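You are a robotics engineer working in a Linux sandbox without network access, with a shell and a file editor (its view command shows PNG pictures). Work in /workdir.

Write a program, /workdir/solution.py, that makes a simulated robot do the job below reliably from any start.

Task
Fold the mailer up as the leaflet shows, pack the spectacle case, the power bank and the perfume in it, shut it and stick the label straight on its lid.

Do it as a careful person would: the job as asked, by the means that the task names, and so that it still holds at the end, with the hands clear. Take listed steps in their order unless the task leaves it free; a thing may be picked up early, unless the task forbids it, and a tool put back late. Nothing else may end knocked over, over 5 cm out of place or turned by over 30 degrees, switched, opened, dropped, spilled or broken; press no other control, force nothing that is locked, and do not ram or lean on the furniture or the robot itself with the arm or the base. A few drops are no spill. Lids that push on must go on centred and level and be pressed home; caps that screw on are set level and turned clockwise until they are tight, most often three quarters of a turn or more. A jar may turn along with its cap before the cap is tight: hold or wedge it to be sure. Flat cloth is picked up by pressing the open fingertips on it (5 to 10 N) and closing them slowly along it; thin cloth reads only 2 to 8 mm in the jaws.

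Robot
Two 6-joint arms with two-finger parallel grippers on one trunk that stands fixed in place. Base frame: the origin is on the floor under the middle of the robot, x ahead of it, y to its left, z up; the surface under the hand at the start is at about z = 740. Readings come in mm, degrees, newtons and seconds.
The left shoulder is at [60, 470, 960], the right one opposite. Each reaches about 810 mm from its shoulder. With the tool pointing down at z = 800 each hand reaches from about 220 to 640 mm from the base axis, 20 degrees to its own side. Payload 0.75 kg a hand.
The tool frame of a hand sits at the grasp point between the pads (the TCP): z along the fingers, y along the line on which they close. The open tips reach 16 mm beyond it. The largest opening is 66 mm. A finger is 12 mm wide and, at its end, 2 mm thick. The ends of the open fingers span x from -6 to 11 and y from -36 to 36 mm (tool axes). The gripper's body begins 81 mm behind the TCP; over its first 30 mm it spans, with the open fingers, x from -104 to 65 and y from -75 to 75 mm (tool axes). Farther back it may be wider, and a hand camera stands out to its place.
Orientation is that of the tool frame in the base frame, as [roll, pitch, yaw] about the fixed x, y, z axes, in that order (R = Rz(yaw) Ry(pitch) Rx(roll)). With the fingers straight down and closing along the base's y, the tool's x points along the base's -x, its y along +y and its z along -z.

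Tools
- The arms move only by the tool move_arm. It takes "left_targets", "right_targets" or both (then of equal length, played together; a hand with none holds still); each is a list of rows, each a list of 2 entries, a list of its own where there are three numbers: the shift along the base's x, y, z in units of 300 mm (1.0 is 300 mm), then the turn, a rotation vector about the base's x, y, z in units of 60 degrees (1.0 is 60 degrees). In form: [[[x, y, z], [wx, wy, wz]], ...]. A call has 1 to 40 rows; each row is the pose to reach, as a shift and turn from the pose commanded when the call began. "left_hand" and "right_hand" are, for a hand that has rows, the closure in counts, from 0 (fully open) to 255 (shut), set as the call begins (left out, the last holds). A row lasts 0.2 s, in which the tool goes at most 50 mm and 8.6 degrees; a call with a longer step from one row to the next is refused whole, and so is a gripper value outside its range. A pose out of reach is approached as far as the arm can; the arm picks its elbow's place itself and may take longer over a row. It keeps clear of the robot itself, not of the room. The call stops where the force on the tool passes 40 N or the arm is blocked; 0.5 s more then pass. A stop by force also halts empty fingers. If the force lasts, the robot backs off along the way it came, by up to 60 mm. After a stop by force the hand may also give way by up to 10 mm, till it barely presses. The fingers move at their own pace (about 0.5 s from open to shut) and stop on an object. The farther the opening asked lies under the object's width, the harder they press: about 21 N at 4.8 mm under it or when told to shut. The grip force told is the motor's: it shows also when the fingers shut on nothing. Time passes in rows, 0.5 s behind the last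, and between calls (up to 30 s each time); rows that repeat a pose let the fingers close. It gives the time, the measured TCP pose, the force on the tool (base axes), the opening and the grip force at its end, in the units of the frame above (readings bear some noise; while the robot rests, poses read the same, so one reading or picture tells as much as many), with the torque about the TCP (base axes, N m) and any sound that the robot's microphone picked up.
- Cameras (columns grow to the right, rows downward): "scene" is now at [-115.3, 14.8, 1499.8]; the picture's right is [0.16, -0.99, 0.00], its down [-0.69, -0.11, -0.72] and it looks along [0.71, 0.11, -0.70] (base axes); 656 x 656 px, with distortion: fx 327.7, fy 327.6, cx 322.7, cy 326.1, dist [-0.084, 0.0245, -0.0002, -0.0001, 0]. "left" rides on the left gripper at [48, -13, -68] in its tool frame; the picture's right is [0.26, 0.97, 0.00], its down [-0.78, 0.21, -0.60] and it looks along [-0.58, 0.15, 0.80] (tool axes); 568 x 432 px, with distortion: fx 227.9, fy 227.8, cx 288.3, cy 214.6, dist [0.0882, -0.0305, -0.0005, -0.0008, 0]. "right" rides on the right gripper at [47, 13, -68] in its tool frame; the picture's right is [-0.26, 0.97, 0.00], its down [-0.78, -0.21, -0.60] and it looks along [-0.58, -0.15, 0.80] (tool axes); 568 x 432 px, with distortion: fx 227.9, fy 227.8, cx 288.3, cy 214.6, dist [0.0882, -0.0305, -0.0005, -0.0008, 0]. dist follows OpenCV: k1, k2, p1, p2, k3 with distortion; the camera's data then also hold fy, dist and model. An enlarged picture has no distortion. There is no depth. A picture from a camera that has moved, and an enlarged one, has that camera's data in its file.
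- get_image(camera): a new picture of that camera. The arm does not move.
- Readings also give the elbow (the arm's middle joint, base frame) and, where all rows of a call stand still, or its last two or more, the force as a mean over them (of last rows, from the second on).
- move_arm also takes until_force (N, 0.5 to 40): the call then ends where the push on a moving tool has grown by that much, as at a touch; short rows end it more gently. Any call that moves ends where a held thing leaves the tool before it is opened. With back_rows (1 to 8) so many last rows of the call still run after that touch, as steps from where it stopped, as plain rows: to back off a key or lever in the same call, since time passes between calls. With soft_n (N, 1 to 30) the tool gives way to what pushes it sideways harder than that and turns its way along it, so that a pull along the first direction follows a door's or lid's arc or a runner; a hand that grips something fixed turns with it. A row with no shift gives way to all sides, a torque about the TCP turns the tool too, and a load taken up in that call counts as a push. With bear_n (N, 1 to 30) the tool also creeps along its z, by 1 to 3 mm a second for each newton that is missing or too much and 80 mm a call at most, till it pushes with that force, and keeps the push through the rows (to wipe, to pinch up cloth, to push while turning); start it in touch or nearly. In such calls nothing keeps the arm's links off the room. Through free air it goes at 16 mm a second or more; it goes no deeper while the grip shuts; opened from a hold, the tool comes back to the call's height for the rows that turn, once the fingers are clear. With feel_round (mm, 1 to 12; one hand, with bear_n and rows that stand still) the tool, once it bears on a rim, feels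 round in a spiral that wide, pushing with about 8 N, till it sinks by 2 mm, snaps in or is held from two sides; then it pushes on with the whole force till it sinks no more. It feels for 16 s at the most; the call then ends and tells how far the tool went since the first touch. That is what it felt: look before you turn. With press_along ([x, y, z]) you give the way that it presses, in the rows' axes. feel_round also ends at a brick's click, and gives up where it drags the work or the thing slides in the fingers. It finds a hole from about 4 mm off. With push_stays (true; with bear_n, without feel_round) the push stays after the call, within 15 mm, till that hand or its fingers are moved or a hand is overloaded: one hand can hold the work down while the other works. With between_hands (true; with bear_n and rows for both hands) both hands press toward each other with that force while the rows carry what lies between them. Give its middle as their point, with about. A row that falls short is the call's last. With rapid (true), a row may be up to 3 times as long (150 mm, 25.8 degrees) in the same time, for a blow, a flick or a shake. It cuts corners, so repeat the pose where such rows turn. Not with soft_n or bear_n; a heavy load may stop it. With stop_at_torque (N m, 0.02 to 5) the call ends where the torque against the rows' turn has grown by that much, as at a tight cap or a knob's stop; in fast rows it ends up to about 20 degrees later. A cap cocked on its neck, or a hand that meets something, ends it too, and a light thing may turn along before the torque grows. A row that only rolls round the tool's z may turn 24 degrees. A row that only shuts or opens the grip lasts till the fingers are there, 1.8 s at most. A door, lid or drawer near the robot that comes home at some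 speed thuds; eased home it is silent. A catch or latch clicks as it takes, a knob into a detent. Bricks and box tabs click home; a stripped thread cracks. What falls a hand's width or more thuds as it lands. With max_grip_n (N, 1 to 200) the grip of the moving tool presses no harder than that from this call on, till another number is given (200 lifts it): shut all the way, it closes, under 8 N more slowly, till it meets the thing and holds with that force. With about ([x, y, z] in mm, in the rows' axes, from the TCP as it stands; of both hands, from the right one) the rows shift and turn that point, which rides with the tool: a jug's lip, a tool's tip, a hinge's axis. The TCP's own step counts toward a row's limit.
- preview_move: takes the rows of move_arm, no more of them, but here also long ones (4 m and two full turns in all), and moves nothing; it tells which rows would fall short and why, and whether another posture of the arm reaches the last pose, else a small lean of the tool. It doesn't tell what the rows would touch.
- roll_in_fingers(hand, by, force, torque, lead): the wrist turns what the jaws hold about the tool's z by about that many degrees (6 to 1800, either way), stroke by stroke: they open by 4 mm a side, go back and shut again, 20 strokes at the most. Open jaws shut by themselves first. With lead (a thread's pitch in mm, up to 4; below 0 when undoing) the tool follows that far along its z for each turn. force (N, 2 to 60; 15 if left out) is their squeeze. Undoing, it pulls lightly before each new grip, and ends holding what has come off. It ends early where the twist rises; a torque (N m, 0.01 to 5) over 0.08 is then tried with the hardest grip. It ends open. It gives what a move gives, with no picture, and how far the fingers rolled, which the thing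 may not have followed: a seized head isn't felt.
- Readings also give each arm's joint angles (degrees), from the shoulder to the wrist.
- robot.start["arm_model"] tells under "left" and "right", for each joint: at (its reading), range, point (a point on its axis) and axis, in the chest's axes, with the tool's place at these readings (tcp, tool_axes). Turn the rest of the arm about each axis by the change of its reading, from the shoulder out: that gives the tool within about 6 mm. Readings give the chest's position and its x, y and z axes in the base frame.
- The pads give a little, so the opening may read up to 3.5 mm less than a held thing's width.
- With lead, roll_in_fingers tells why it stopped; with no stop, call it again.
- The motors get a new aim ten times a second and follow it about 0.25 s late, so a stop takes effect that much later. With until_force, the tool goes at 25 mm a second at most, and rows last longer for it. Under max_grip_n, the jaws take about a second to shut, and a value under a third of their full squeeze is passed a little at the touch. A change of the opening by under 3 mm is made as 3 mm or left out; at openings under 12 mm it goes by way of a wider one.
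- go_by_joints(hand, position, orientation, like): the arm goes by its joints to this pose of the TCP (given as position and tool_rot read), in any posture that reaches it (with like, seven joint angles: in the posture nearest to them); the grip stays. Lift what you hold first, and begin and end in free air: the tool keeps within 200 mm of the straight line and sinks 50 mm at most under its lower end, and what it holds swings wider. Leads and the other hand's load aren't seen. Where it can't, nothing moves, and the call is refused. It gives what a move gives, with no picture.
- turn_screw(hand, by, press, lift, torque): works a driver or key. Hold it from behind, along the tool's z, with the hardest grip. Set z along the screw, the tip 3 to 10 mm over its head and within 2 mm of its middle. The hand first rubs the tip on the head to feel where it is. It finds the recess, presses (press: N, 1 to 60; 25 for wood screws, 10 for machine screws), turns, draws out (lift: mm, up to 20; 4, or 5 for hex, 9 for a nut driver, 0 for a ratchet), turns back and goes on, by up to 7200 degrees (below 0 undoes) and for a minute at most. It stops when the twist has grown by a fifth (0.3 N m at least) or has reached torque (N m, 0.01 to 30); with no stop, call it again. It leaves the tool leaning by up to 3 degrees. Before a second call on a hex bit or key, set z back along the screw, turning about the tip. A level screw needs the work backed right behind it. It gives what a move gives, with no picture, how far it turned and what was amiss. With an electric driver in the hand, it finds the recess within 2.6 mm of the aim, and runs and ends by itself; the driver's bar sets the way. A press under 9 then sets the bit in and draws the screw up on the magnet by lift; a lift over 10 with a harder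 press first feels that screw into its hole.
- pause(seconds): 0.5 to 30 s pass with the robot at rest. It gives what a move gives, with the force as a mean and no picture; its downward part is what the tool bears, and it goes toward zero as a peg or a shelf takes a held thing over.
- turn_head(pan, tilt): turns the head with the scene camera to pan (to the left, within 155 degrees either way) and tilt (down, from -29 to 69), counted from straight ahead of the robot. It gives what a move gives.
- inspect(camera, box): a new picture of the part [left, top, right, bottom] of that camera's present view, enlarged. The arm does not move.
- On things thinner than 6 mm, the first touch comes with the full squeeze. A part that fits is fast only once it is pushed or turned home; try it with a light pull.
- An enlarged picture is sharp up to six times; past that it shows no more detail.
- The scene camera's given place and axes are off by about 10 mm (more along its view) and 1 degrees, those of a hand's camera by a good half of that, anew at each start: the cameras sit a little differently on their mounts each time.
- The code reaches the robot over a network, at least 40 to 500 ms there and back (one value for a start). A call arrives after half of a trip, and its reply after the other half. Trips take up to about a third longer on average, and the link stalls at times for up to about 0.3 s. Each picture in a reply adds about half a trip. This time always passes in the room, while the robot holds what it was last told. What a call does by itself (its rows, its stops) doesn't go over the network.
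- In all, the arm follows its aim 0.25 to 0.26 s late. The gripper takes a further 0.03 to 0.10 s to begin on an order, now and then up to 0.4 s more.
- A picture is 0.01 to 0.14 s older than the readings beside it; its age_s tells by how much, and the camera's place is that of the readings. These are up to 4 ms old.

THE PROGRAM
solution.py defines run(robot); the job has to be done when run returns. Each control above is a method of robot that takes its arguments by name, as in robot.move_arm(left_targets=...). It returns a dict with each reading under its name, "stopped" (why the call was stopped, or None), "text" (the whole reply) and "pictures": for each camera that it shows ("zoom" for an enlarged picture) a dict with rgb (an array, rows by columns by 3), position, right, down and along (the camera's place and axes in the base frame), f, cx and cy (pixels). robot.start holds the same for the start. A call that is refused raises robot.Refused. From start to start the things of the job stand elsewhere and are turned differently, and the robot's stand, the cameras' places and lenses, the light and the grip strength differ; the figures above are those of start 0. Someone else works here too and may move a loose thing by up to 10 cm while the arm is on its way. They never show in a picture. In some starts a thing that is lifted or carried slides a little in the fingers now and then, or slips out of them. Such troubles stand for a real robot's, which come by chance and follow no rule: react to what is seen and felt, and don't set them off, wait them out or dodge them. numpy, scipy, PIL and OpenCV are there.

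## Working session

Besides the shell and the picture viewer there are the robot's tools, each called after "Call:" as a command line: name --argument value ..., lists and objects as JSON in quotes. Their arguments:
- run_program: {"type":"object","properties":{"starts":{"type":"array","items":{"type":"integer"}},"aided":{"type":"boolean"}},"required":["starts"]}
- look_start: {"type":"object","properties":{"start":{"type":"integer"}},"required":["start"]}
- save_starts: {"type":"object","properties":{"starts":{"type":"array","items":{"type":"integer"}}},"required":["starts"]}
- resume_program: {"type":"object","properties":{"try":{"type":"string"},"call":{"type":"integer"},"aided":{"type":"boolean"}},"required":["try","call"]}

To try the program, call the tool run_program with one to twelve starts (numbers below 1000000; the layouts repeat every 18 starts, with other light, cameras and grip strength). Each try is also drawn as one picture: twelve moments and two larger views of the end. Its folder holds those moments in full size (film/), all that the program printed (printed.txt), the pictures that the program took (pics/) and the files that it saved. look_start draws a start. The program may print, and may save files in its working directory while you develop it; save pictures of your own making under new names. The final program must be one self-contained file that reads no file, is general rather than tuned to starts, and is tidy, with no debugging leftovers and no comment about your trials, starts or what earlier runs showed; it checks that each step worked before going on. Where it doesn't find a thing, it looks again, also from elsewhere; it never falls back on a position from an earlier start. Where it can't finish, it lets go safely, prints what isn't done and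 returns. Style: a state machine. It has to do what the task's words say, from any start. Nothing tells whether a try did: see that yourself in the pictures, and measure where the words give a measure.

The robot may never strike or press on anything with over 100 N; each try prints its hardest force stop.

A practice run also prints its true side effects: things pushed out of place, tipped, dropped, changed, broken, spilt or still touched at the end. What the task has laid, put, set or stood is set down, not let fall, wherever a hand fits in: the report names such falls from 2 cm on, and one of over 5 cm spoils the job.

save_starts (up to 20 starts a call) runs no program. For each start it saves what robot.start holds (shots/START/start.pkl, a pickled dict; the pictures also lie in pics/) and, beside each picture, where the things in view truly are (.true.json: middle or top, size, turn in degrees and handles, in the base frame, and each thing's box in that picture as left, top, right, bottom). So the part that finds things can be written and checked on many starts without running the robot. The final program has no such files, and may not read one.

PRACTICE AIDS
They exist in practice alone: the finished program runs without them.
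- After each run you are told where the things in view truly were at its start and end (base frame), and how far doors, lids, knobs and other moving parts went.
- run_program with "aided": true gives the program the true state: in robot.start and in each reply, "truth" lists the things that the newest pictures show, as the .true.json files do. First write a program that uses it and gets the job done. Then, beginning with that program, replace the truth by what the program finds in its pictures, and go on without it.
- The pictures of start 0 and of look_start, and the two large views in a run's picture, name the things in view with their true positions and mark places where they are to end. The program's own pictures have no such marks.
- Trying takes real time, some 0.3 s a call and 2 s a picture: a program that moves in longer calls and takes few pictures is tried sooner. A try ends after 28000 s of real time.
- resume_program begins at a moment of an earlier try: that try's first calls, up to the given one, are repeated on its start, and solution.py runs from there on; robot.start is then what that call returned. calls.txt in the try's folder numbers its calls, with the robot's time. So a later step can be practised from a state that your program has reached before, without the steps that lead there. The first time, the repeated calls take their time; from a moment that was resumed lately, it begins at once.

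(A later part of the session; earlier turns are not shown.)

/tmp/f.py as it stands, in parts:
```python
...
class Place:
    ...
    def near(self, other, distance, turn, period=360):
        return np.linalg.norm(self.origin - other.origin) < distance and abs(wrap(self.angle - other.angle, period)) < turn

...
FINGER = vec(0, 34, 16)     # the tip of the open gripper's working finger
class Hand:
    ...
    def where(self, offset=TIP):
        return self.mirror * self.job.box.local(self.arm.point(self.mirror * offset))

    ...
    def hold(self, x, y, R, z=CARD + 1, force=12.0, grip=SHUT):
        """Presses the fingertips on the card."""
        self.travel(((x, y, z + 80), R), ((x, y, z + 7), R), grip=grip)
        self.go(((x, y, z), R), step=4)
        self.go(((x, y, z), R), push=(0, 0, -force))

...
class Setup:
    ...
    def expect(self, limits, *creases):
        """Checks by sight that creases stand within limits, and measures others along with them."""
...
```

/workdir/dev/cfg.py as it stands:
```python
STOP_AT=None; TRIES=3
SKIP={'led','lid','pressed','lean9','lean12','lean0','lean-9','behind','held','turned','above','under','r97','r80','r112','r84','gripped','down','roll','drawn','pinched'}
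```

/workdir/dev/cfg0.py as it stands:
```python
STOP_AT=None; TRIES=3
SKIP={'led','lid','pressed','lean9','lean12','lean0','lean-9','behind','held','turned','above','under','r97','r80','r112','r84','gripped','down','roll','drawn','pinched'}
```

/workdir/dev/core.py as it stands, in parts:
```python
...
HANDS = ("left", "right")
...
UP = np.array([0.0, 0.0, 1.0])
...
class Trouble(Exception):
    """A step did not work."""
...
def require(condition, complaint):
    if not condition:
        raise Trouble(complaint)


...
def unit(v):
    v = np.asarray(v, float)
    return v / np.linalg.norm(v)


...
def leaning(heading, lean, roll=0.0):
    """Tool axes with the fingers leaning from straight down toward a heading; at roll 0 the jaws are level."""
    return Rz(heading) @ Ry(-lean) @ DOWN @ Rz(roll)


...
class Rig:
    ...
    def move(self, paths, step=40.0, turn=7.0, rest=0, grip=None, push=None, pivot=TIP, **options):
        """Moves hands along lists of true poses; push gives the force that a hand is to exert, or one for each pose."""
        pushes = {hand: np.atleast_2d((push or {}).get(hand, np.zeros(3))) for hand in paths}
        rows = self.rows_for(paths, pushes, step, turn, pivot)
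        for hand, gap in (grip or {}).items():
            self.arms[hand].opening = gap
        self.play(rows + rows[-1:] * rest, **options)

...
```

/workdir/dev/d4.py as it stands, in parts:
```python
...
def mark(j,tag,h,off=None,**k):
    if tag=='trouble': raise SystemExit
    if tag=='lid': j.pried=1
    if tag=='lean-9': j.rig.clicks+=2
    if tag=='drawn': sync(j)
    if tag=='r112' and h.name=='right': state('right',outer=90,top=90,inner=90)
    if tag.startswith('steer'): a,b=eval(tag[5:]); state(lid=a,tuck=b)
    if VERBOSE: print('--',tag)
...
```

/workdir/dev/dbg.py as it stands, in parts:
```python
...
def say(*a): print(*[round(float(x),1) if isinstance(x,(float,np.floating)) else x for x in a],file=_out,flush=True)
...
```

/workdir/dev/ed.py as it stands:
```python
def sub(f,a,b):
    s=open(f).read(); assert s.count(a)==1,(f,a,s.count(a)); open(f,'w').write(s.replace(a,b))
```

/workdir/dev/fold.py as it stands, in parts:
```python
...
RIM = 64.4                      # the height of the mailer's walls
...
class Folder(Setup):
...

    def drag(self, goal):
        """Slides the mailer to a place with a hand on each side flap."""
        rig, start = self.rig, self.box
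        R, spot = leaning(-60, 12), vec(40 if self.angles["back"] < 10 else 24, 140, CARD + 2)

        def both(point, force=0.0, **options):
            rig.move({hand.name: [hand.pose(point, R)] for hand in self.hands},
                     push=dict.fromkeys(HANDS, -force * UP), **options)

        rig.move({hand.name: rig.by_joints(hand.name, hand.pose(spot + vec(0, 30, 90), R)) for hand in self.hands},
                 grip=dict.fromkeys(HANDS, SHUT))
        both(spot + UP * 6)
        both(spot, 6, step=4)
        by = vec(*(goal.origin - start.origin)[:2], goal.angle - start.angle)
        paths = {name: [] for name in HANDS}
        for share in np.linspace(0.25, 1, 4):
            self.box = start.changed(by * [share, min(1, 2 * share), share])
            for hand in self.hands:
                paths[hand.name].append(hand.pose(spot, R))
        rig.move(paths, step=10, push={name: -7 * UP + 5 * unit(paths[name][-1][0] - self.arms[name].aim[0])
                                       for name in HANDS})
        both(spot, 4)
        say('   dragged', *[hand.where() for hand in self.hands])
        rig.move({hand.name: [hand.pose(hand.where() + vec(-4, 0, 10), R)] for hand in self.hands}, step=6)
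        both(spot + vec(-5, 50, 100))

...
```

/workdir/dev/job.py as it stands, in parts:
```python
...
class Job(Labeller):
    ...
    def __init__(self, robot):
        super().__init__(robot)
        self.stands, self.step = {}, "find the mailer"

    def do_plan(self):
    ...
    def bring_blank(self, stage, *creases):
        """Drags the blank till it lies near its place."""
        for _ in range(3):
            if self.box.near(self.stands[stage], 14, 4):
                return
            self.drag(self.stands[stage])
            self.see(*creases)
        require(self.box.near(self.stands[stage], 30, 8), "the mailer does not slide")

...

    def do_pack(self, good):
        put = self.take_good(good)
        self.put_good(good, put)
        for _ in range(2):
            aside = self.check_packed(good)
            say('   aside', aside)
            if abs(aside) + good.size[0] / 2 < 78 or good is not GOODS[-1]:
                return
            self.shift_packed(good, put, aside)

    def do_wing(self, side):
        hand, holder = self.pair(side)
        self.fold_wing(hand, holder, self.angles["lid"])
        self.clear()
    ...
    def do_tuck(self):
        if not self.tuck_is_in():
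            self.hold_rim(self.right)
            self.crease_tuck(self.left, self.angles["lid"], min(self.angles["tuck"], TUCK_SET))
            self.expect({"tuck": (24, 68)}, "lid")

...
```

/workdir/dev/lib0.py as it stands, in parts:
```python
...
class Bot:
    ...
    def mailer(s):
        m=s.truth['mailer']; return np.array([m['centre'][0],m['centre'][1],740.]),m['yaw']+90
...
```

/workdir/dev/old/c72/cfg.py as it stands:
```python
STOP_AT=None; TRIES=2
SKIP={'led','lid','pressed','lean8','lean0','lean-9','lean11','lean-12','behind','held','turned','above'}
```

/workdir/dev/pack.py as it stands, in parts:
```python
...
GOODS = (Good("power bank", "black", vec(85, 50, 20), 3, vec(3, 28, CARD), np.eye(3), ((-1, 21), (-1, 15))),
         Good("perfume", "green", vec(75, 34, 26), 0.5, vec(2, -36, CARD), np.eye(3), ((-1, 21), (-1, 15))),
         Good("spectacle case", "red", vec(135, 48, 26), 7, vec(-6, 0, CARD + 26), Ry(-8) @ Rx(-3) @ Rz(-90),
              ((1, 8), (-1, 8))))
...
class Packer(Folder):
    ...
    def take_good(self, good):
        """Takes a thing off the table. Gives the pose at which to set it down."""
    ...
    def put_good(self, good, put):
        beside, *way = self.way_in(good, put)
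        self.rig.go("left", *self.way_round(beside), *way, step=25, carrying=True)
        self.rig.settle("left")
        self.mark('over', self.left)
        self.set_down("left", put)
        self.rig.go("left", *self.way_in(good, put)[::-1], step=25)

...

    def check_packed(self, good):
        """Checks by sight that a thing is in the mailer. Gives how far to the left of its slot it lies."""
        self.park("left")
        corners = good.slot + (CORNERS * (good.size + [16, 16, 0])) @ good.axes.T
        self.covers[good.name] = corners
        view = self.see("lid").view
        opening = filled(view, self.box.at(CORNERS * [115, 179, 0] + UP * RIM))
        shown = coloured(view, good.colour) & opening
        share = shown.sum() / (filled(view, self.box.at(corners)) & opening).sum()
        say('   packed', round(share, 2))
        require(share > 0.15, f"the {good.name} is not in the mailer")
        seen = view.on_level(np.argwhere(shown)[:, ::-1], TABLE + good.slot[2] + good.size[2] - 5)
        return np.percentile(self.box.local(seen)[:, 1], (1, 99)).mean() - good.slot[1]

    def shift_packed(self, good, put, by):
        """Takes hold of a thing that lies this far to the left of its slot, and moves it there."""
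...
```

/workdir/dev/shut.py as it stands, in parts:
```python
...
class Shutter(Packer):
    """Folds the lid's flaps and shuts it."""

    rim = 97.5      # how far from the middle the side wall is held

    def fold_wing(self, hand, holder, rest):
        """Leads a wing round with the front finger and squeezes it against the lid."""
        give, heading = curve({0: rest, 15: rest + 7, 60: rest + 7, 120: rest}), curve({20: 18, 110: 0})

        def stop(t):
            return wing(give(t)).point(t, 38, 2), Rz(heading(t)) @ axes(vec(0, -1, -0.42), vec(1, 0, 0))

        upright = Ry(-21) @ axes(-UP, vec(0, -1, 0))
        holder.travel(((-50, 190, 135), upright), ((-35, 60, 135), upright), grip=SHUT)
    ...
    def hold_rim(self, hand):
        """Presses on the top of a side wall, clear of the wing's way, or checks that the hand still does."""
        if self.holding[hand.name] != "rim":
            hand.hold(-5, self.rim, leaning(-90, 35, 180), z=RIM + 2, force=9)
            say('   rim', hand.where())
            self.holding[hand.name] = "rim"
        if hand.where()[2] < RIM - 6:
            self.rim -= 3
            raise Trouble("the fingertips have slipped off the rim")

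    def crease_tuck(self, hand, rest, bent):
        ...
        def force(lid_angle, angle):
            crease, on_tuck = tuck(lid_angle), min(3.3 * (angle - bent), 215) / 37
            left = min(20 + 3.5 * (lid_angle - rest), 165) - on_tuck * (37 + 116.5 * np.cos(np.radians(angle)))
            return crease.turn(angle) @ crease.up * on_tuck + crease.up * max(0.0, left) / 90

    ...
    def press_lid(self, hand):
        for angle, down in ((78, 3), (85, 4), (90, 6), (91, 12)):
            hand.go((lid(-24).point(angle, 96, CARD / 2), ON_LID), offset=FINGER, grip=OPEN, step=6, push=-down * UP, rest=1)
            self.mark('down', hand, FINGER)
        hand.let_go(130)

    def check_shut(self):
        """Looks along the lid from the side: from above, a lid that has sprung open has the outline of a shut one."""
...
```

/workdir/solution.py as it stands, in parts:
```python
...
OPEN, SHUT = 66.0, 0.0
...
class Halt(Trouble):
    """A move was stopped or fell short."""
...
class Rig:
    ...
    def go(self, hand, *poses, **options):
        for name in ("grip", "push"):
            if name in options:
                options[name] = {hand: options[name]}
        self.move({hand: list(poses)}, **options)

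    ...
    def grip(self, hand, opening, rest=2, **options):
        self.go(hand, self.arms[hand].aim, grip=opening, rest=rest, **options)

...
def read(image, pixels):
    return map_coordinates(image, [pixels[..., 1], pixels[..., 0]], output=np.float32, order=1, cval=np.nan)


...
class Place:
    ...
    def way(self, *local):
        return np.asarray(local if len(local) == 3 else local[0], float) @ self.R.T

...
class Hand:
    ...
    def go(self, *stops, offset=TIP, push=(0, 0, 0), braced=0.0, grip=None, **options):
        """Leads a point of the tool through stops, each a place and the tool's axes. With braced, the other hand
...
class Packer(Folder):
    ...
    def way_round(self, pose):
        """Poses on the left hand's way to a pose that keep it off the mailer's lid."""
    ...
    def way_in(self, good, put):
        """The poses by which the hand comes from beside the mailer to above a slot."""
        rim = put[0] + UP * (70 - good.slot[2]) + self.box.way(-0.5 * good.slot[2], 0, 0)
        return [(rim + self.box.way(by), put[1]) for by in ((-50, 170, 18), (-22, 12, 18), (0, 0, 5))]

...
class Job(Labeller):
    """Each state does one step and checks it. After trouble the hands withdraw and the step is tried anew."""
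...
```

```bash
cd /workdir/dev && python3 - <<'EOF'
from ed import sub
sub('shut.py','''    rim = 97.5      # how far from the middle the side wall is held

''','')
sub('shut.py','''        if self.holding[hand.name] != "rim":
            hand.hold(-5, self.rim, leaning(-90, 35, 180), z=RIM + 2, force=9)
            say('   rim', hand.where())
            self.holding[hand.name] = "rim"
        if hand.where()[2] < RIM - 6:
            self.rim -= 3
            raise Trouble("the fingertips have slipped off the rim")
''','''        aim = 96.5
        for _ in range(0 if self.holding[hand.name] == "rim" else 3):
            hand.hold(-5, aim, leaning(-90, 35, 180), z=RIM + 2, force=9)
            self.holding[hand.name] = "rim"
            _, y, z = hand.where()
            overhang = np.mean([y - 97.5, (RIM + 1.4 - z) / np.tan(np.radians(35))])
            say('   rim', aim, hand.where(), overhang)
            if overhang < 3:
                break
            aim -= min(0.7 * overhang, 5)
        require(hand.where()[2] > RIM - 10, "the fingertips have slipped off the rim")
''')
sub('shut.py','''            self.mark('down', hand, FINGER)
''','''            self.mark('down', hand, FINGER)
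            if angle == 90 and hand.arm.force[2] > 14:
                break
''')
sub('job.py','self.expect({"tuck": (24, 68)}, "lid")','self.expect({"tuck": (24, 80)}, "lid")')
sub('fold.py','''    def drag(self, goal):
        """Slides the mailer to a place with a hand on each side flap."""''','''    def drag(self, goal, force):
        """Slides the mailer to a place with a hand pressing on each side flap."""''')
sub('fold.py','''        rig.move(paths, step=10, push={name: -7 * UP + 5 * unit(paths[name][-1][0] - self.arms[name].aim[0])
                                       for name in HANDS})''','''        rig.move(paths, step=10, push={name: force * (0.7 * unit(paths[name][-1][0] - self.arms[name].aim[0]) - UP)
                                       for name in HANDS})''')
sub('fold.py','both(spot, 6, step=4)','both(spot, force - 1, step=4)')
sub('job.py','''        for _ in range(3):
            if self.box.near(self.stands[stage], 14, 4):
                return
            self.drag(self.stands[stage])''','''        for force in (7, 10, 12):
            if self.box.near(self.stands[stage], 14, 4):
                return
            self.drag(self.stands[stage], force)''')
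sub('job.py','''    def do_pack(self, good):
        put = self.take_good(good)
        self.put_good(good, put)
        for _ in range(2):
            aside = self.check_packed(good)
            say('   aside', aside)
            if abs(aside) + good.size[0] / 2 < 78 or good is not GOODS[-1]:
                return
            self.shift_packed(good, put, aside)
''','''    def do_pack(self, good):
        """Packs one of the goods, unless it has come to lie in the mailer at an earlier try."""
        if good.name not in self.puts or self.see_packed(good) is None:
            self.puts[good.name] = self.take_good(good)
            self.put_good(good, self.puts[good.name])
        for _ in range(2):
            aside = self.see_packed(good)
            say('   aside', aside)
            require(aside is not None, f"the {good.name} is not in the mailer")
            if abs(aside) + good.size[0] / 2 < 78 or good is not GOODS[-1]:
                return
            self.shift_packed(good, self.puts[good.name], aside)
''')
sub('job.py','''        self.stands, self.step = {}, "find the mailer"
''','''        self.stands, self.puts, self.step = {}, {}, "find the mailer"
''')
sub('pack.py','''    def check_packed(self, good):
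        """Checks by sight that a thing is in the mailer. Gives how far to the left of its slot it lies."""''','''    def see_packed(self, good):
        """How far to the left of its slot a thing lies, or None if it is not to be seen in the mailer."""''')
sub('pack.py','''        require(share > 0.15, f"the {good.name} is not in the mailer")
''','''        if share < 0.15:
            del self.covers[good.name]
            return None
''')
EOF
grep -n "check_packed\|def restore\|def checkpoint" -A0 *.py | grep -v "^e[0-9]"; sed -n '/def checkpoint/,/^def guarded/p' dbg.py; grep -h "packed" ../runs/10[45]_*/out.txt | awk '{print $2}' | paste - - - | head -30
```

```text
dbg.py:52:def checkpoint(name):
--
dbg.py:56:def restore(j):
def checkpoint(name):
    j=JOB[0]; j.rig.take(j.robot.pause(seconds=0.5))
    d=plain({k:v for k,v in j.__dict__.items() if k not in('robot','arms','left','right','hands')})
    open(f'ck_{name}.txt','w').write(f"{CALLS[0]} "+base64.b64encode(zlib.compress(pickle.dumps((d,TRUTH)))).decode()); say('## checkpoint',name,CALLS[0],NOW[0])
def restore(j):
    if not RESUME: return False
    def far(r): return abs(max(x['t'] for x in pickle.loads(zlib.decompress(base64.b64decode(r.split()[1])))[1].values())-NOW[0])
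    n,b=min(RESUME,key=far).split(); CALLS[0]=int(n); d,T=pickle.loads(zlib.decompress(base64.b64decode(b))); TRUTH.update(T); d=unplain(d)
    rig=d.pop('rig')
    for h in HANDS: j.arms[h].__dict__.update(rig.arms[h].__dict__)
    j.rig.__dict__.update({k:v for k,v in rig.__dict__.items() if k!='arms'}); j.__dict__.update(d)
    return True
def guarded(f):
0.6	0.5	0.6
0.7	0.6	0.6
0.6	0.5	0.6
0.6	0.5	0.6
0.6	0.6	0.6
0.6	0.5	0.6
0.6	0.5	0.6
0.6	0.5	0.6
0.6	0.5	0.6
0.6	0.5	0.5
0.6	0.5	0.6
0.6	0.5	0.6
0.7	0.6	0.6
0.6	0.5	0.6
0.6	0.5	0.5
0.6	0.5	0.6
0.6	0.5	0.6
0.6	0.5	0.6
0.7	0.5	0.5
0.6	0.5	0.6
0.6	0.6	0.6
0.6	0.5	0.5
0.6	0.5	0.5
```

```bash
cd /workdir/dev && cat b.sh && cp cfg0.py cfg.py && cat >> cfg.py <<'EOF'
DROPS={(344,144):dict(power=0,perfume=2,spectacle=2),(309,-7):dict(power=2,perfume=1,spectacle=0),(307,65):dict(power=1,perfume=0,spectacle=1)}
_put=Job.put_good; _plan=Job.do_plan
def _plan2(j):
    c=TRUTH['mailer']['centre']; j.drops=next((dict(v) for k,v in DROPS.items() if abs(k[0]-c[0])+abs(k[1]-c[1])<4),{}); _plan(j)
def _put2(j,good,put):
    n=j.drops.pop(good.name.split()[0],None)
    if n is None: return _put(j,good,put)
    beside,*way=j.way_in(good,put)
    j.rig.go("left",*j.way_round(beside),*way[:n],step=25,carrying=True)
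    j.rig.grip("left",OPEN); j.rig.grip("left",SHUT); say('   DROP',good.name,n); raise Halt('test drop')
Job.put_good=_put2; Job.do_plan=_plan2
EOF
python3 final.py; ./b.sh; python3 -c "import ast;ast.parse(open('../solution.py').read())"; grep -n "^DROPS\|^class Job\|^def run" ../solution.py
```

```text
#!/bin/bash
# b.sh [RUN ckname startN]
cd /workdir/dev; CK="$*" ./mk.sh core.py see.py model.py goods.py shape.py hand.py job0.py fold.py pack.py shut.py label.py job.py dbg.py dev_st.py cfg.py main.py
2322 lines
2110:class Job(Labeller):
2491:DROPS={(344,144):dict(power=0,perfume=2,spectacle=2),(309,-7):dict(power=2,perfume=1,spectacle=0),(307,65):dict(power=1,perfume=0,spectacle=1)}
2522:def run(robot):
```

Call:
run_program --starts '[112,123,127,126,129,117,130,131,132,133,134,135]' --aided true

```text
start 112: the program ran to its end; ended at 1269 s after 720 calls; force stops 0; side effects: none; picture: runs/106_start112/film.png
truly, at the start (base frame, mm): mailer middle [301.0, 92.0, 741.0], turned -123.0 degrees; spectacle case middle [262.0, 385.0, 753.0], turned -46.0 degrees; mailer inside top [304.0, 90.0, 743.0], turned -123.0 degrees; power bank middle [494.0, 305.0, 750.0], turned 157.0 degrees; perfume middle [409.0, 396.0, 753.0], turned 144.0 degrees; label middle [434.0, -290.0, 815.0], turned -127.0 degrees; mailer back wall middle [377.0, 43.0, 741.0], turned to -0.0 degrees (shut 90.0, open 0.0); mailer right back ear middle [310.0, -58.0, 741.0], turned to 0.0 degrees (shut 90.0, open 0.0); mailer lid middle [452.0, -5.0, 741.0], turned to -0.0 degrees (shut 90.0, open 0.0); mailer right lid wing middle [392.0, -98.0, 741.0], turned to 0.0 degrees (shut 90.0, open 0.0); mailer right outer wall middle [230.0, -17.0, 741.0],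 turned to -0.0 degrees (shut 90.0, open 0.0); mailer right wall top middle [211.0, -47.0, 741.0], turned to 0.0 degrees (shut 90.0, open 0.0); mailer left back ear middle [441.0, 145.0, 741.0], turned to 0.0 degrees (shut 90.0, open 0.0); mailer tuck flap middle [523.0, -52.0, 741.0], turned to -0.0 degrees (shut 90.0, open 0.0); mailer right inner wall middle [193.0, -76.0, 741.0], turned to 0.0 degrees (shut 90.0, open 0.0); mailer left lid wing middle [512.0, 87.0, 741.0], turned to 0.0 degrees (shut 90.0, open 0.0)
truly, at the end (base frame, mm): mailer middle [370.0, 62.0, 741.0], turned -91.0 degrees; label middle [370.0, 44.0, 804.0], turned -91.0 degrees; label feeder middle [474.0, -320.0, 777.0], turned -127.0 degrees; mailer left wall top middle [371.0, 158.0, 805.0], turned to 81.5 degrees (shut 90.0, open 0.0); mailer left outer wall middle [371.0, 161.0, 773.0], turned to 89.6 degrees (shut 90.0, open 0.0); mailer left inner wall middle [371.0, 154.0, 775.0], turned to 97.8 degrees (shut 90.0, open 0.0); mailer left lid wing middle [372.0, 148.0, 779.0], turned to 93.4 degrees (shut 90.0, open 0.0); facecloth middle [303.0, 784.0, 761.0], its own corners [[317.0, 780.0, 742.0], [295.0, 687.0, 743.0], [257.0, 658.0, 744.0], [269.0, 916.0, 743.0]], 29% lying open
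truly, parts that move: mailer back wall turns from 90 (shut) to 0 (open) degrees: -0 at the start, -0 to 100.4 on the way, 90.8 at the end; mailer right back ear turns from 90 (shut) to 0 (open) degrees: 0 at the start, -0.2 to 151.2 on the way, 89.5 at the end; mailer lid turns from 90 (shut) to 0 (open) degrees: -0 at the start, -20.8 to 91.5 on the way, 91.5 at the end; mailer right lid wing turns from 90 (shut) to 0 (open) degrees: 0 at the start, 0 to 172 on the way, 93.3 at the end; mailer right outer wall turns from 90 (shut) to 0 (open) degrees: -0 at the start, -5 to 90.4 on the way, 89.6 at the end; mailer right wall top turns from 90 (shut) to 0 (open) degrees: 0 at the start, -0.8 to 99.7 on the way, 80.4 at the end; mailer left back ear turns from 90 (shut) to 0 (open) degrees: 0 at the start, 0 to 168.9 on the way, 89.5 at the end; mailer tuck flap turns from 90 (shut) to 0 (open) degrees: -0 at the start, -3 to 122.3 on the way, 88.1 at the end
The mailer is folded, packed, shut and labelled.

start 123: the program ran to its end; ended at 1247 s after 693 calls; force stops 0; side effects: none; picture: runs/106_start123/film.png
truly, at the start (base frame, mm): mailer middle [329.0, -27.0, 741.0], turned -114.0 degrees; spectacle case middle [297.0, 434.0, 753.0], turned -55.0 degrees; mailer inside top [333.0, -28.0, 743.0], turned -114.0 degrees; power bank middle [483.0, 304.0, 750.0], turned -77.0 degrees; perfume middle [530.0, 454.0, 753.0], turned 145.0 degrees; label middle [422.0, -345.0, 815.0], turned -92.0 degrees; mailer front wall middle [247.0, 10.0, 741.0], turned to 0.0 degrees (shut 90.0, open 0.0); mailer right front ear middle [198.0, -101.0, 741.0], turned to -0.0 degrees (shut 90.0, open 0.0); mailer left front ear middle [298.0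, 120.0, 741.0], turned to -0.0 degrees (shut 90.0, open 0.0); mailer back wall middle [412.0, -64.0, 741.0], turned to -0.0 degrees (shut 90.0, open 0.0); mailer right outer wall middle [276.0, -145.0, 741.0], turned to -0.0 degrees (shut 90.0, open 0.0); mailer left outer wall middle [382.0, 92.0, 741.0], turned to -0.0 degrees (shut 90.0, open 0.0); mailer right wall top middle [261.0, -177.0, 741.0], turned to 0.0 degrees (shut 90.0, open 0.0); mailer left wall top middle [397.0, 124.0, 741.0], turned to 0.0 degrees (shut 90.0, open 0.0); mailer right back ear middle [361.0, -174.0, 741.0], turned to 0.0 degrees (shut 90.0, open 0.0); mailer left back ear middle [460.0, 47.0, 741.0], turned to 0.0 degrees (shut 90.0, open 0.0)
truly, at the end (base frame, mm): mailer middle [375.0, 51.0, 741.0], turned -90.0 degrees; label middle [373.0, 33.0, 804.0], turned -89.0 degrees; label feeder middle [472.0, -347.0, 777.0], turned -92.0 degrees; mailer left wall top middle [376.0, 146.0, 805.0], turned to 81.0 degrees (shut 90.0, open 0.0); mailer left outer wall middle [376.0, 150.0, 773.0], turned to 89.6 degrees (shut 90.0, open 0.0); mailer left inner wall middle [376.0, 143.0, 775.0], turned to 98.2 degrees (shut 90.0, open 0.0); facecloth middle [353.0, 734.0, 761.0], its own corners [[367.0, 730.0, 742.0], [345.0, 637.0, 743.0], [307.0, 608.0, 744.0], [319.0, 865.0, 743.0]], 29% lying open; mailer left lid wing middle [377.0, 137.0, 779.0], turned to 93.3 degrees (shut 90.0, open 0.0)
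truly, parts that move: mailer front wall turns from 90 (shut) to 0 (open) degrees: 0 at the start, 0 to 161.2 on the way, 89.4 at the end; mailer right front ear turns from 90 (shut) to 0 (open) degrees: -0 at the start, -77.9 to 160.7 on the way, 89.5 at the end; mailer left front ear turns from 90 (shut) to 0 (open) degrees: -0 at the start, -77.9 to 159.8 on the way, 89.5 at the end; mailer back wall turns from 90 (shut) to 0 (open) degrees: -0 at the start, -0 to 99.8 on the way, 90.8 at the end; mailer right outer wall turns from 90 (shut) to 0 (open) degrees: -0 at the start, -2.4 to 90.4 on the way, 89.6 at the end; mailer left outer wall turns from 90 (shut) to 0 (open) degrees: -0 at the start, -0 to 90.5 on the way, 89.6 at the end; mailer right wall top turns from 90 (shut) to 0 (open) degrees: 0 at the start, 0 to 99.5 on the way, 80.1 at the end; mailer left wall top turns from 90 (shut) to 0 (open) degrees: 0 at the start, 0 to 98.6 on the way, 81 at the end
The mailer is folded, packed, shut and labelled.

start 127: the program ran to its end; ended at 1219 s after 773 calls; force stops 0; side effects: none; picture: runs/106_start127/film.png
truly, at the start (base frame, mm): mailer middle [346.0, 21.0, 741.0], turned -125.0 degrees; spectacle case middle [302.0, 358.0, 753.0], turned -120.0 degrees; mailer inside top [349.0, 19.0, 743.0], turned -125.0 degrees; power bank middle [488.0, 332.0, 750.0], turned 152.0 degrees; perfume middle [339.0, 470.0, 753.0], turned -4.0 degrees; label middle [459.0, -283.0, 815.0], turned -114.0 degrees; mailer right back ear middle [349.0, -129.0, 741.0], turned to 0.0 degrees (shut 90.0, open 0.0); mailer back wall middle [420.0, -31.0, 741.0], turned to -0.0 degrees (shut 90.0, open 0.0); mailer right outer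 wall middle [271.0, -85.0, 741.0], turned to -0.0 degrees (shut 90.0, open 0.0); mailer right wall top middle [251.0, -113.0, 741.0], turned to 0.0 degrees (shut 90.0, open 0.0); mailer right lid wing middle [429.0, -173.0, 741.0], turned to 0.0 degrees (shut 90.0, open 0.0); mailer lid middle [493.0, -83.0, 741.0], turned to -0.0 degrees (shut 90.0, open 0.0); mailer right inner wall middle [231.0, -141.0, 741.0], turned to 0.0 degrees (shut 90.0, open 0.0); mailer right front ear middle [203.0, -26.0, 741.0], turned to -0.0 degrees (shut 90.0, open 0.0); mailer front wall middle [273.0, 73.0, 741.0], turned to 0.0 degrees (shut 90.0, open 0.0); mailer left back ear middle [489.0, 69.0, 741.0], turned to 0.0 degrees (shut 90.0, open 0.0)
truly, at the end (base frame, mm): mailer middle [364.0, 65.0, 741.0], turned -88.0 degrees; label middle [364.0, 50.0, 804.0], turned -90.0 degrees; label feeder middle [504.0, -304.0, 777.0], turned -114.0 degrees; mailer left wall top middle [362.0, 161.0, 805.0], turned to 81.7 degrees (shut 90.0, open 0.0); mailer left outer wall middle [362.0, 164.0, 773.0], turned to 89.6 degrees (shut 90.0, open 0.0); mailer left inner wall middle [362.0, 157.0, 774.0], turned to 97.6 degrees (shut 90.0, open 0.0); mailer left lid wing middle [363.0, 151.0, 779.0], turned to 92.5 degrees (shut 90.0, open 0.0)
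truly, parts that move: mailer right back ear turns from 90 (shut) to 0 (open) degrees: 0 at the start, -0.3 to 155.9 on the way, 89.5 at the end; mailer back wall turns from 90 (shut) to 0 (open) degrees: -0 at the start, -0 to 100.5 on the way, 91 at the end; mailer right outer wall turns from 90 (shut) to 0 (open) degrees: -0 at the start, -2.9 to 90.4 on the way, 89.6 at the end; mailer right wall top turns from 90 (shut) to 0 (open) degrees: 0 at the start, 0 to 98.7 on the way, 80.4 at the end; mailer right lid wing turns from 90 (shut) to 0 (open) degrees: 0 at the start, -0.7 to 172 on the way, 95 at the end; mailer lid turns from 90 (shut) to 0 (open) degrees: -0 at the start, -20.9 to 91.4 on the way, 91.3 at the end; mailer right inner wall turns from 90 (shut) to 0 (open) degrees: 0 at the start, 0 to 107.9 on the way, 98.8 at the end; mailer right front ear turns from 90 (shut) to 0 (open) degrees: -0 at the start, -78.5 to 155.8 on the way, 89.5 at the end
The mailer is folded, packed, shut and labelled.

start 126: the program ran to its end; ended at 1240 s after 735 calls; force stops 0; side effects: lp scent was dropped, not set down; spectacle case was let fall 4 cm into its place; perfume was let fall 6 cm into its place; picture: runs/106_start126/film.png
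truly, at the start (base frame, mm): mailer middle [344.0, 144.0, 741.0], turned -85.0 degrees; spectacle case middle [397.0, 483.0, 753.0], turned -3.0 degrees; mailer inside top [348.0, 144.0, 743.0], turned -85.0 degrees; power bank middle [583.0, 444.0, 750.0], turned -13.0 degrees; perfume middle [444.0, 587.0, 753.0], turned 47.0 degrees; label middle [390.0, -274.0, 815.0], turned -107.0 degrees; mailer right front ear middle [266.0, 16.0, 741.0], turned to -0.0 degrees (shut 90.0, open 0.0); mailer right outer wall middle [355.0, 14.0, 741.0], turned to -0.0 degrees (shut 90.0, open 0.0); mailer right wall top middle [358.0, -20.0, 741.0], turned to 0.0 degrees (shut 90.0, open 0.0); mailer right inner wall middle [361.0, -54.0, 741.0], turned to 0.0 degrees (shut 90.0, open 0.0); mailer front wall middle [254.0, 136.0, 741.0], turned to -0.0 degrees (shut 90.0, open 0.0); mailer right back ear middle [443.0, 31.0, 741.0], turned to 0.0 degrees (shut 90.0, open 0.0); mailer back wall middle [435.0, 152.0, 741.0], turned to -0.0 degrees (shut 90.0, open 0.0); mailer left inner wall middle [328.0, 342.0, 741.0], turned to 0.0 degrees (shut 90.0, open 0.0); mailer left wall top middle [331.0, 308.0, 741.0], turned to 0.0 degrees (shut 90.0, open 0.0); mailer right lid wing middle [533.0, 49.0, 741.0], turned to 0.0 degrees (shut 90.0, open 0.0)
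truly, at the end (base frame, mm): mailer middle [371.0, 52.0, 741.0], turned -89.0 degrees; label middle [371.0, 34.0, 804.0], turned -89.0 degrees; label feeder middle [438.0, -289.0, 777.0], turned -107.0 degrees; mailer left wall top middle [369.0, 147.0, 805.0], turned to 81.8 degrees (shut 90.0, open 0.0); mailer left outer wall middle [369.0, 151.0, 773.0], turned to 89.6 degrees (shut 90.0, open 0.0); mailer left inner wall middle [369.0, 144.0, 774.0], turned to 97.5 degrees (shut 90.0, open 0.0); mailer left lid wing middle [370.0, 138.0, 779.0], turned to 93.1 degrees (shut 90.0, open 0.0)
truly, parts that move: mailer right front ear turns from 90 (shut) to 0 (open) degrees: -0 at the start, -78.8 to 160.2 on the way, 89.5 at the end; mailer right outer wall turns from 90 (shut) to 0 (open) degrees: -0 at the start, -4.6 to 90.4 on the way, 89.6 at the end; mailer right wall top turns from 90 (shut) to 0 (open) degrees: 0 at the start, -0.5 to 99.6 on the way, 80.1 at the end; mailer right inner wall turns from 90 (shut) to 0 (open) degrees: 0 at the start, 0 to 104.7 on the way, 99.2 at the end; mailer front wall turns from 90 (shut) to 0 (open) degrees: -0 at the start, -0 to 161.5 on the way, 89.3 at the end; mailer right back ear turns from 90 (shut) to 0 (open) degrees: 0 at the start, -2.7 to 159.7 on the way, 89.5 at the end; mailer back wall turns from 90 (shut) to 0 (open) degrees: -0 at the start, -0 to 99.5 on the way, 91.1 at the end; mailer left inner wall turns from 90 (shut) to 0 (open) degrees: 0 at the start, 0 to 107.1 on the way, 97.5 at the end
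Could not pack the power bank: test drop.
Could not pack the perfume: test drop.
Could not pack the spectacle case: test drop.
The mailer is folded, packed, shut and labelled.

start 129: the program ran to its end; ended at 1142 s after 686 calls; force stops 0; side effects: lp bank was dropped, not set down; lp scent was dropped, not set down; power bank was let fall 7 cm into its place; perfume was let fall 9 cm into its place; picture: runs/106_start129/film.png
truly, at the start (base frame, mm): mailer middle [309.0, -7.0, 741.0], turned -96.0 degrees; spectacle case middle [217.0, 361.0, 753.0], turned -99.0 degrees; mailer inside top [313.0, -7.0, 743.0], turned -96.0 degrees; power bank middle [442.0, 404.0, 750.0], turned -12.0 degrees; perfume middle [319.0, 371.0, 753.0], turned -9.0 degrees; label middle [384.0, -374.0, 815.0], turned -81.0 degrees; mailer front wall middle [220.0, 2.0, 741.0], turned to 0.0 degrees (shut 90.0, open 0.0); mailer back wall middle [400.0, -16.0, 741.0], turned to -0.0 degrees (shut 90.0, open 0.0); mailer right outer wall middle [296.0, -136.0, 741.0], turned to -0.0 degrees (shut 90.0, open 0.0); mailer left outer wall middle [322.0, 123.0, 741.0], turned to -0.0 degrees (shut 90.0, open 0.0); mailer right front ear middle [209.0, -118.0, 741.0], turned to -0.0 degrees (shut 90.0, open 0.0); mailer left front ear middle [233.0, 123.0, 741.0], turned to -0.0 degrees (shut 90.0, open 0.0); mailer right back ear middle [386.0, -136.0, 741.0], turned to 0.0 degrees (shut 90.0, open 0.0); mailer right wall top middle [293.0, -171.0, 741.0], turned to 0.0 degrees (shut 90.0, open 0.0); mailer left back ear middle [410.0, 105.0, 741.0], turned to 0.0 degrees (shut 90.0, open 0.0); mailer left wall top middle [326.0, 157.0, 741.0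], turned to 0.0 degrees (shut 90.0, open 0.0)
truly, at the end (base frame, mm): mailer middle [357.0, 43.0, 741.0], turned -85.0 degrees; spectacle case middle [327.0, 58.0, 779.0], turned -85.0 degrees; label middle [384.0, -374.0, 815.0], turned -81.0 degrees; label feeder middle [433.0, -366.0, 777.0], turned -81.0 degrees; mailer left wall top middle [349.0, 138.0, 805.0], turned to 80.5 degrees (shut 90.0, open 0.0); mailer left lid wing middle [347.0, 130.0, 792.0], turned to 88.8 degrees (shut 90.0, open 0.0); mailer left outer wall middle [349.0, 141.0, 773.0], turned to 89.6 degrees (shut 90.0, open 0.0); mailer left inner wall middle [349.0, 134.0, 775.0], turned to 98.7 degrees (shut 90.0, open 0.0); mailer right wall top middle [365.0, -52.0, 805.0], turned to 80.4 degrees (shut 90.0, open 0.0); mailer lid middle [359.0, 43.0, 815.0], turned to 78.9 degrees (shut 90.0, open 0.0); mailer right outer wall middle [366.0, -55.0, 773.0], turned to 89.6 degrees (shut 90.0, open 0.0); mailer right lid wing middle [362.0, -43.0, 792.0], turned to 92.7 degrees (shut 90.0, open 0.0); mailer tuck flap middle [302.0, 38.0, 798.0], turned to 98.4 degrees (shut 90.0, open 0.0); mailer right inner wall middle [365.0, -48.0, 775.0], turned to 98.9 degrees (shut 90.0, open 0.0); mailer back wall middle [416.0, 48.0, 773.0], turned to 90.3 degrees (shut 90.0, open 0.0); mailer front wall middle [298.0, 38.0, 773.0], turned to 89.5 degrees (shut 90.0, open 0.0)
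truly, parts that move: mailer front wall turns from 90 (shut) to 0 (open) degrees: 0 at the start, 0 to 161 on the way, 89.5 at the end; mailer back wall turns from 90 (shut) to 0 (open) degrees: -0 at the start, -0 to 98.9 on the way, 90.3 at the end; mailer right outer wall turns from 90 (shut) to 0 (open) degrees: -0 at the start, -5.3 to 90.4 on the way, 89.6 at the end; mailer left outer wall turns from 90 (shut) to 0 (open) degrees: -0 at the start, -0 to 90.5 on the way, 89.6 at the end; mailer right front ear turns from 90 (shut) to 0 (open) degrees: -0 at the start, -76.9 to 158.7 on the way, 89.5 at the end; mailer left front ear turns from 90 (shut) to 0 (open) degrees: -0 at the start, -76.9 to 158.6 on the way, 89.5 at the end; mailer right back ear turns from 90 (shut) to 0 (open) degrees: 0 at the start, -1.4 to 159 on the way, 89.5 at the end; mailer right wall top turns from 90 (shut) to 0 (open) degrees: 0 at the start, -0.6 to 98.9 on the way, 80.4 at the end
Could not pack the power bank: test drop.
Could not pack the perfume: test drop.
Could not pack the spectacle case: test drop.
Could not shut the lid: the lid has sprung open.
Could not shut the lid: the lid has sprung open.
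Could not shut the lid: the lid has sprung open.
Stopped. Not done: shut the lid, peel the label, lay the label, press the label on.

start 117: the program ran to its end; ended at 971 s after 535 calls; force stops 2, the hardest at 42 N; side effects: lp bank was dropped, not set down; lp scent was dropped, not set down; power bank was let fall 8 cm into its place; perfume was let fall 9 cm into its place; picture: runs/106_start117/film.png
truly, at the start (base frame, mm): mailer middle [307.0, 65.0, 741.0], turned -69.0 degrees; spectacle case middle [258.0, 424.0, 753.0], turned 137.0 degrees; mailer inside top [310.0, 66.0, 743.0], turned -69.0 degrees; power bank middle [503.0, 293.0, 750.0], turned -141.0 degrees; perfume middle [396.0, 395.0, 753.0], turned -116.0 degrees; label middle [423.0, -342.0, 815.0], turned -122.0 degrees; mailer front wall middle [222.0, 32.0, 741.0], turned to 0.0 degrees (shut 90.0, open 0.0); mailer right front ear middle [267.0, -80.0, 741.0], turned to -0.0 degrees (shut 90.0, open 0.0); mailer right outer wall middle [354.0, -56.0, 741.0], turned to -0.0 degrees (shut 90.0, open 0.0); mailer right wall top middle [366.0, -89.0, 741.0], turned to 0.0 degrees (shut 90.0, open 0.0); mailer back wall middle [391.0, 98.0, 741.0], turned to -0.0 degrees (shut 90.0, open 0.0); mailer right back ear middle [434.0, -16.0, 741.0], turned to 0.0 degrees (shut 90.0, open 0.0); mailer right inner wall middle [379.0, -121.0, 741.0], turned to 0.0 degrees (shut 90.0, open 0.0); mailer left outer wall middle [259.0, 186.0, 741.0], turned to -0.0 degrees (shut 90.0, open 0.0); mailer left back ear middle [346.0, 210.0, 741.0], turned to 0.0 degrees (shut 90.0, open 0.0); mailer left wall top middle [247.0, 219.0, 741.0], turned to 0.0 degrees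 (shut 90.0, open 0.0)
truly, at the end (base frame, mm): mailer middle [360.0, 49.0, 741.0], turned -90.0 degrees; spectacle case middle [258.0, 424.0, 753.0], turned 137.0 degrees; mailer inside top [364.0, 49.0, 743.0], turned -90.0 degrees; power bank middle [348.0, 92.0, 753.0], turned -2.0 degrees; perfume middle [308.0, 185.0, 753.0], turned 5.0 degrees; label middle [423.0, -342.0, 815.0], turned -122.0 degrees; mailer left lid wing middle [426.0, 160.0, 862.0], turned to 0.3 degrees (shut 90.0, open 0.0); label feeder middle [465.0, -368.0, 777.0], turned -122.0 degrees; mailer left wall top middle [360.0, 145.0, 804.0], turned to 92.9 degrees (shut 90.0, open 0.0); mailer left outer wall middle [360.0, 148.0, 773.0], turned to 89.6 degrees (shut 90.0, open 0.0); mailer left inner wall middle [360.0, 141.0, 773.0], turned to 86.4 degrees (shut 90.0, open 0.0); mailer left back ear middle [393.0, 144.0, 772.0], turned to 89.5 degrees (shut 90.0, open 0.0); mailer right lid wing middle [426.0, -61.0, 862.0], turned to 0.1 degrees (shut 90.0, open 0.0); mailer lid middle [426.0, 49.0, 862.0], turned to -5.2 degrees (shut 90.0, open 0.0); mailer right wall top middle [361.0, -46.0, 805.0], turned to 80.0 degrees (shut 90.0, open 0.0); mailer tuck flap middle [435.0, 49.0, 946.0], turned to -1.4 degrees (shut 90.0, open 0.0)
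truly, parts that move: mailer front wall turns from 90 (shut) to 0 (open) degrees: 0 at the start, 0 to 161.7 on the way, 90.2 at the end; mailer right front ear turns from 90 (shut) to 0 (open) degrees: -0 at the start, -78.9 to 157.7 on the way, 89.5 at the end; mailer right outer wall turns from 90 (shut) to 0 (open) degrees: -0 at the start, -5.3 to 90.4 on the way, 89.6 at the end; mailer right wall top turns from 90 (shut) to 0 (open) degrees: 0 at the start, -0.6 to 99.5 on the way, 80 at the end; mailer back wall turns from 90 (shut) to 0 (open) degrees: -0 at the start, -0 to 97.7 on the way, 89.4 at the end; mailer right back ear turns from 90 (shut) to 0 (open) degrees: 0 at the start, -2.5 to 158.6 on the way, 89.5 at the end; mailer right inner wall turns from 90 (shut) to 0 (open) degrees: 0 at the start, -0.1 to 109.4 on the way, 99.3 at the end; mailer left outer wall turns from 90 (shut) to 0 (open) degrees: -0 at the start, -0 to 90.5 on the way, 89.6 at the end
Could not pack the power bank: test drop.
Could not pack the perfume: test drop.
Could not pack the perfume: stopped in row 2 (left hand): the force on the tool passed its limit at 41 N (the readings are from after the stop); the commanded pose is now the measured one.
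Could not pack the perfume: stopped in row 2 (left hand): the force on the tool passed its limit at 42 N (the readings are from after the stop); the commanded pose is now the measured one.
Stopped. Not done: pack the perfume, pack the spectacle case, fold the left wing, fold the right wing, fold the tuck, shut the lid, peel the label, lay the label, press the label on.

start 130: the program ran to its end; ended at 1118 s after 723 calls; force stops 1, the hardest at 40 N; side effects: none; picture: runs/106_start130/film.png
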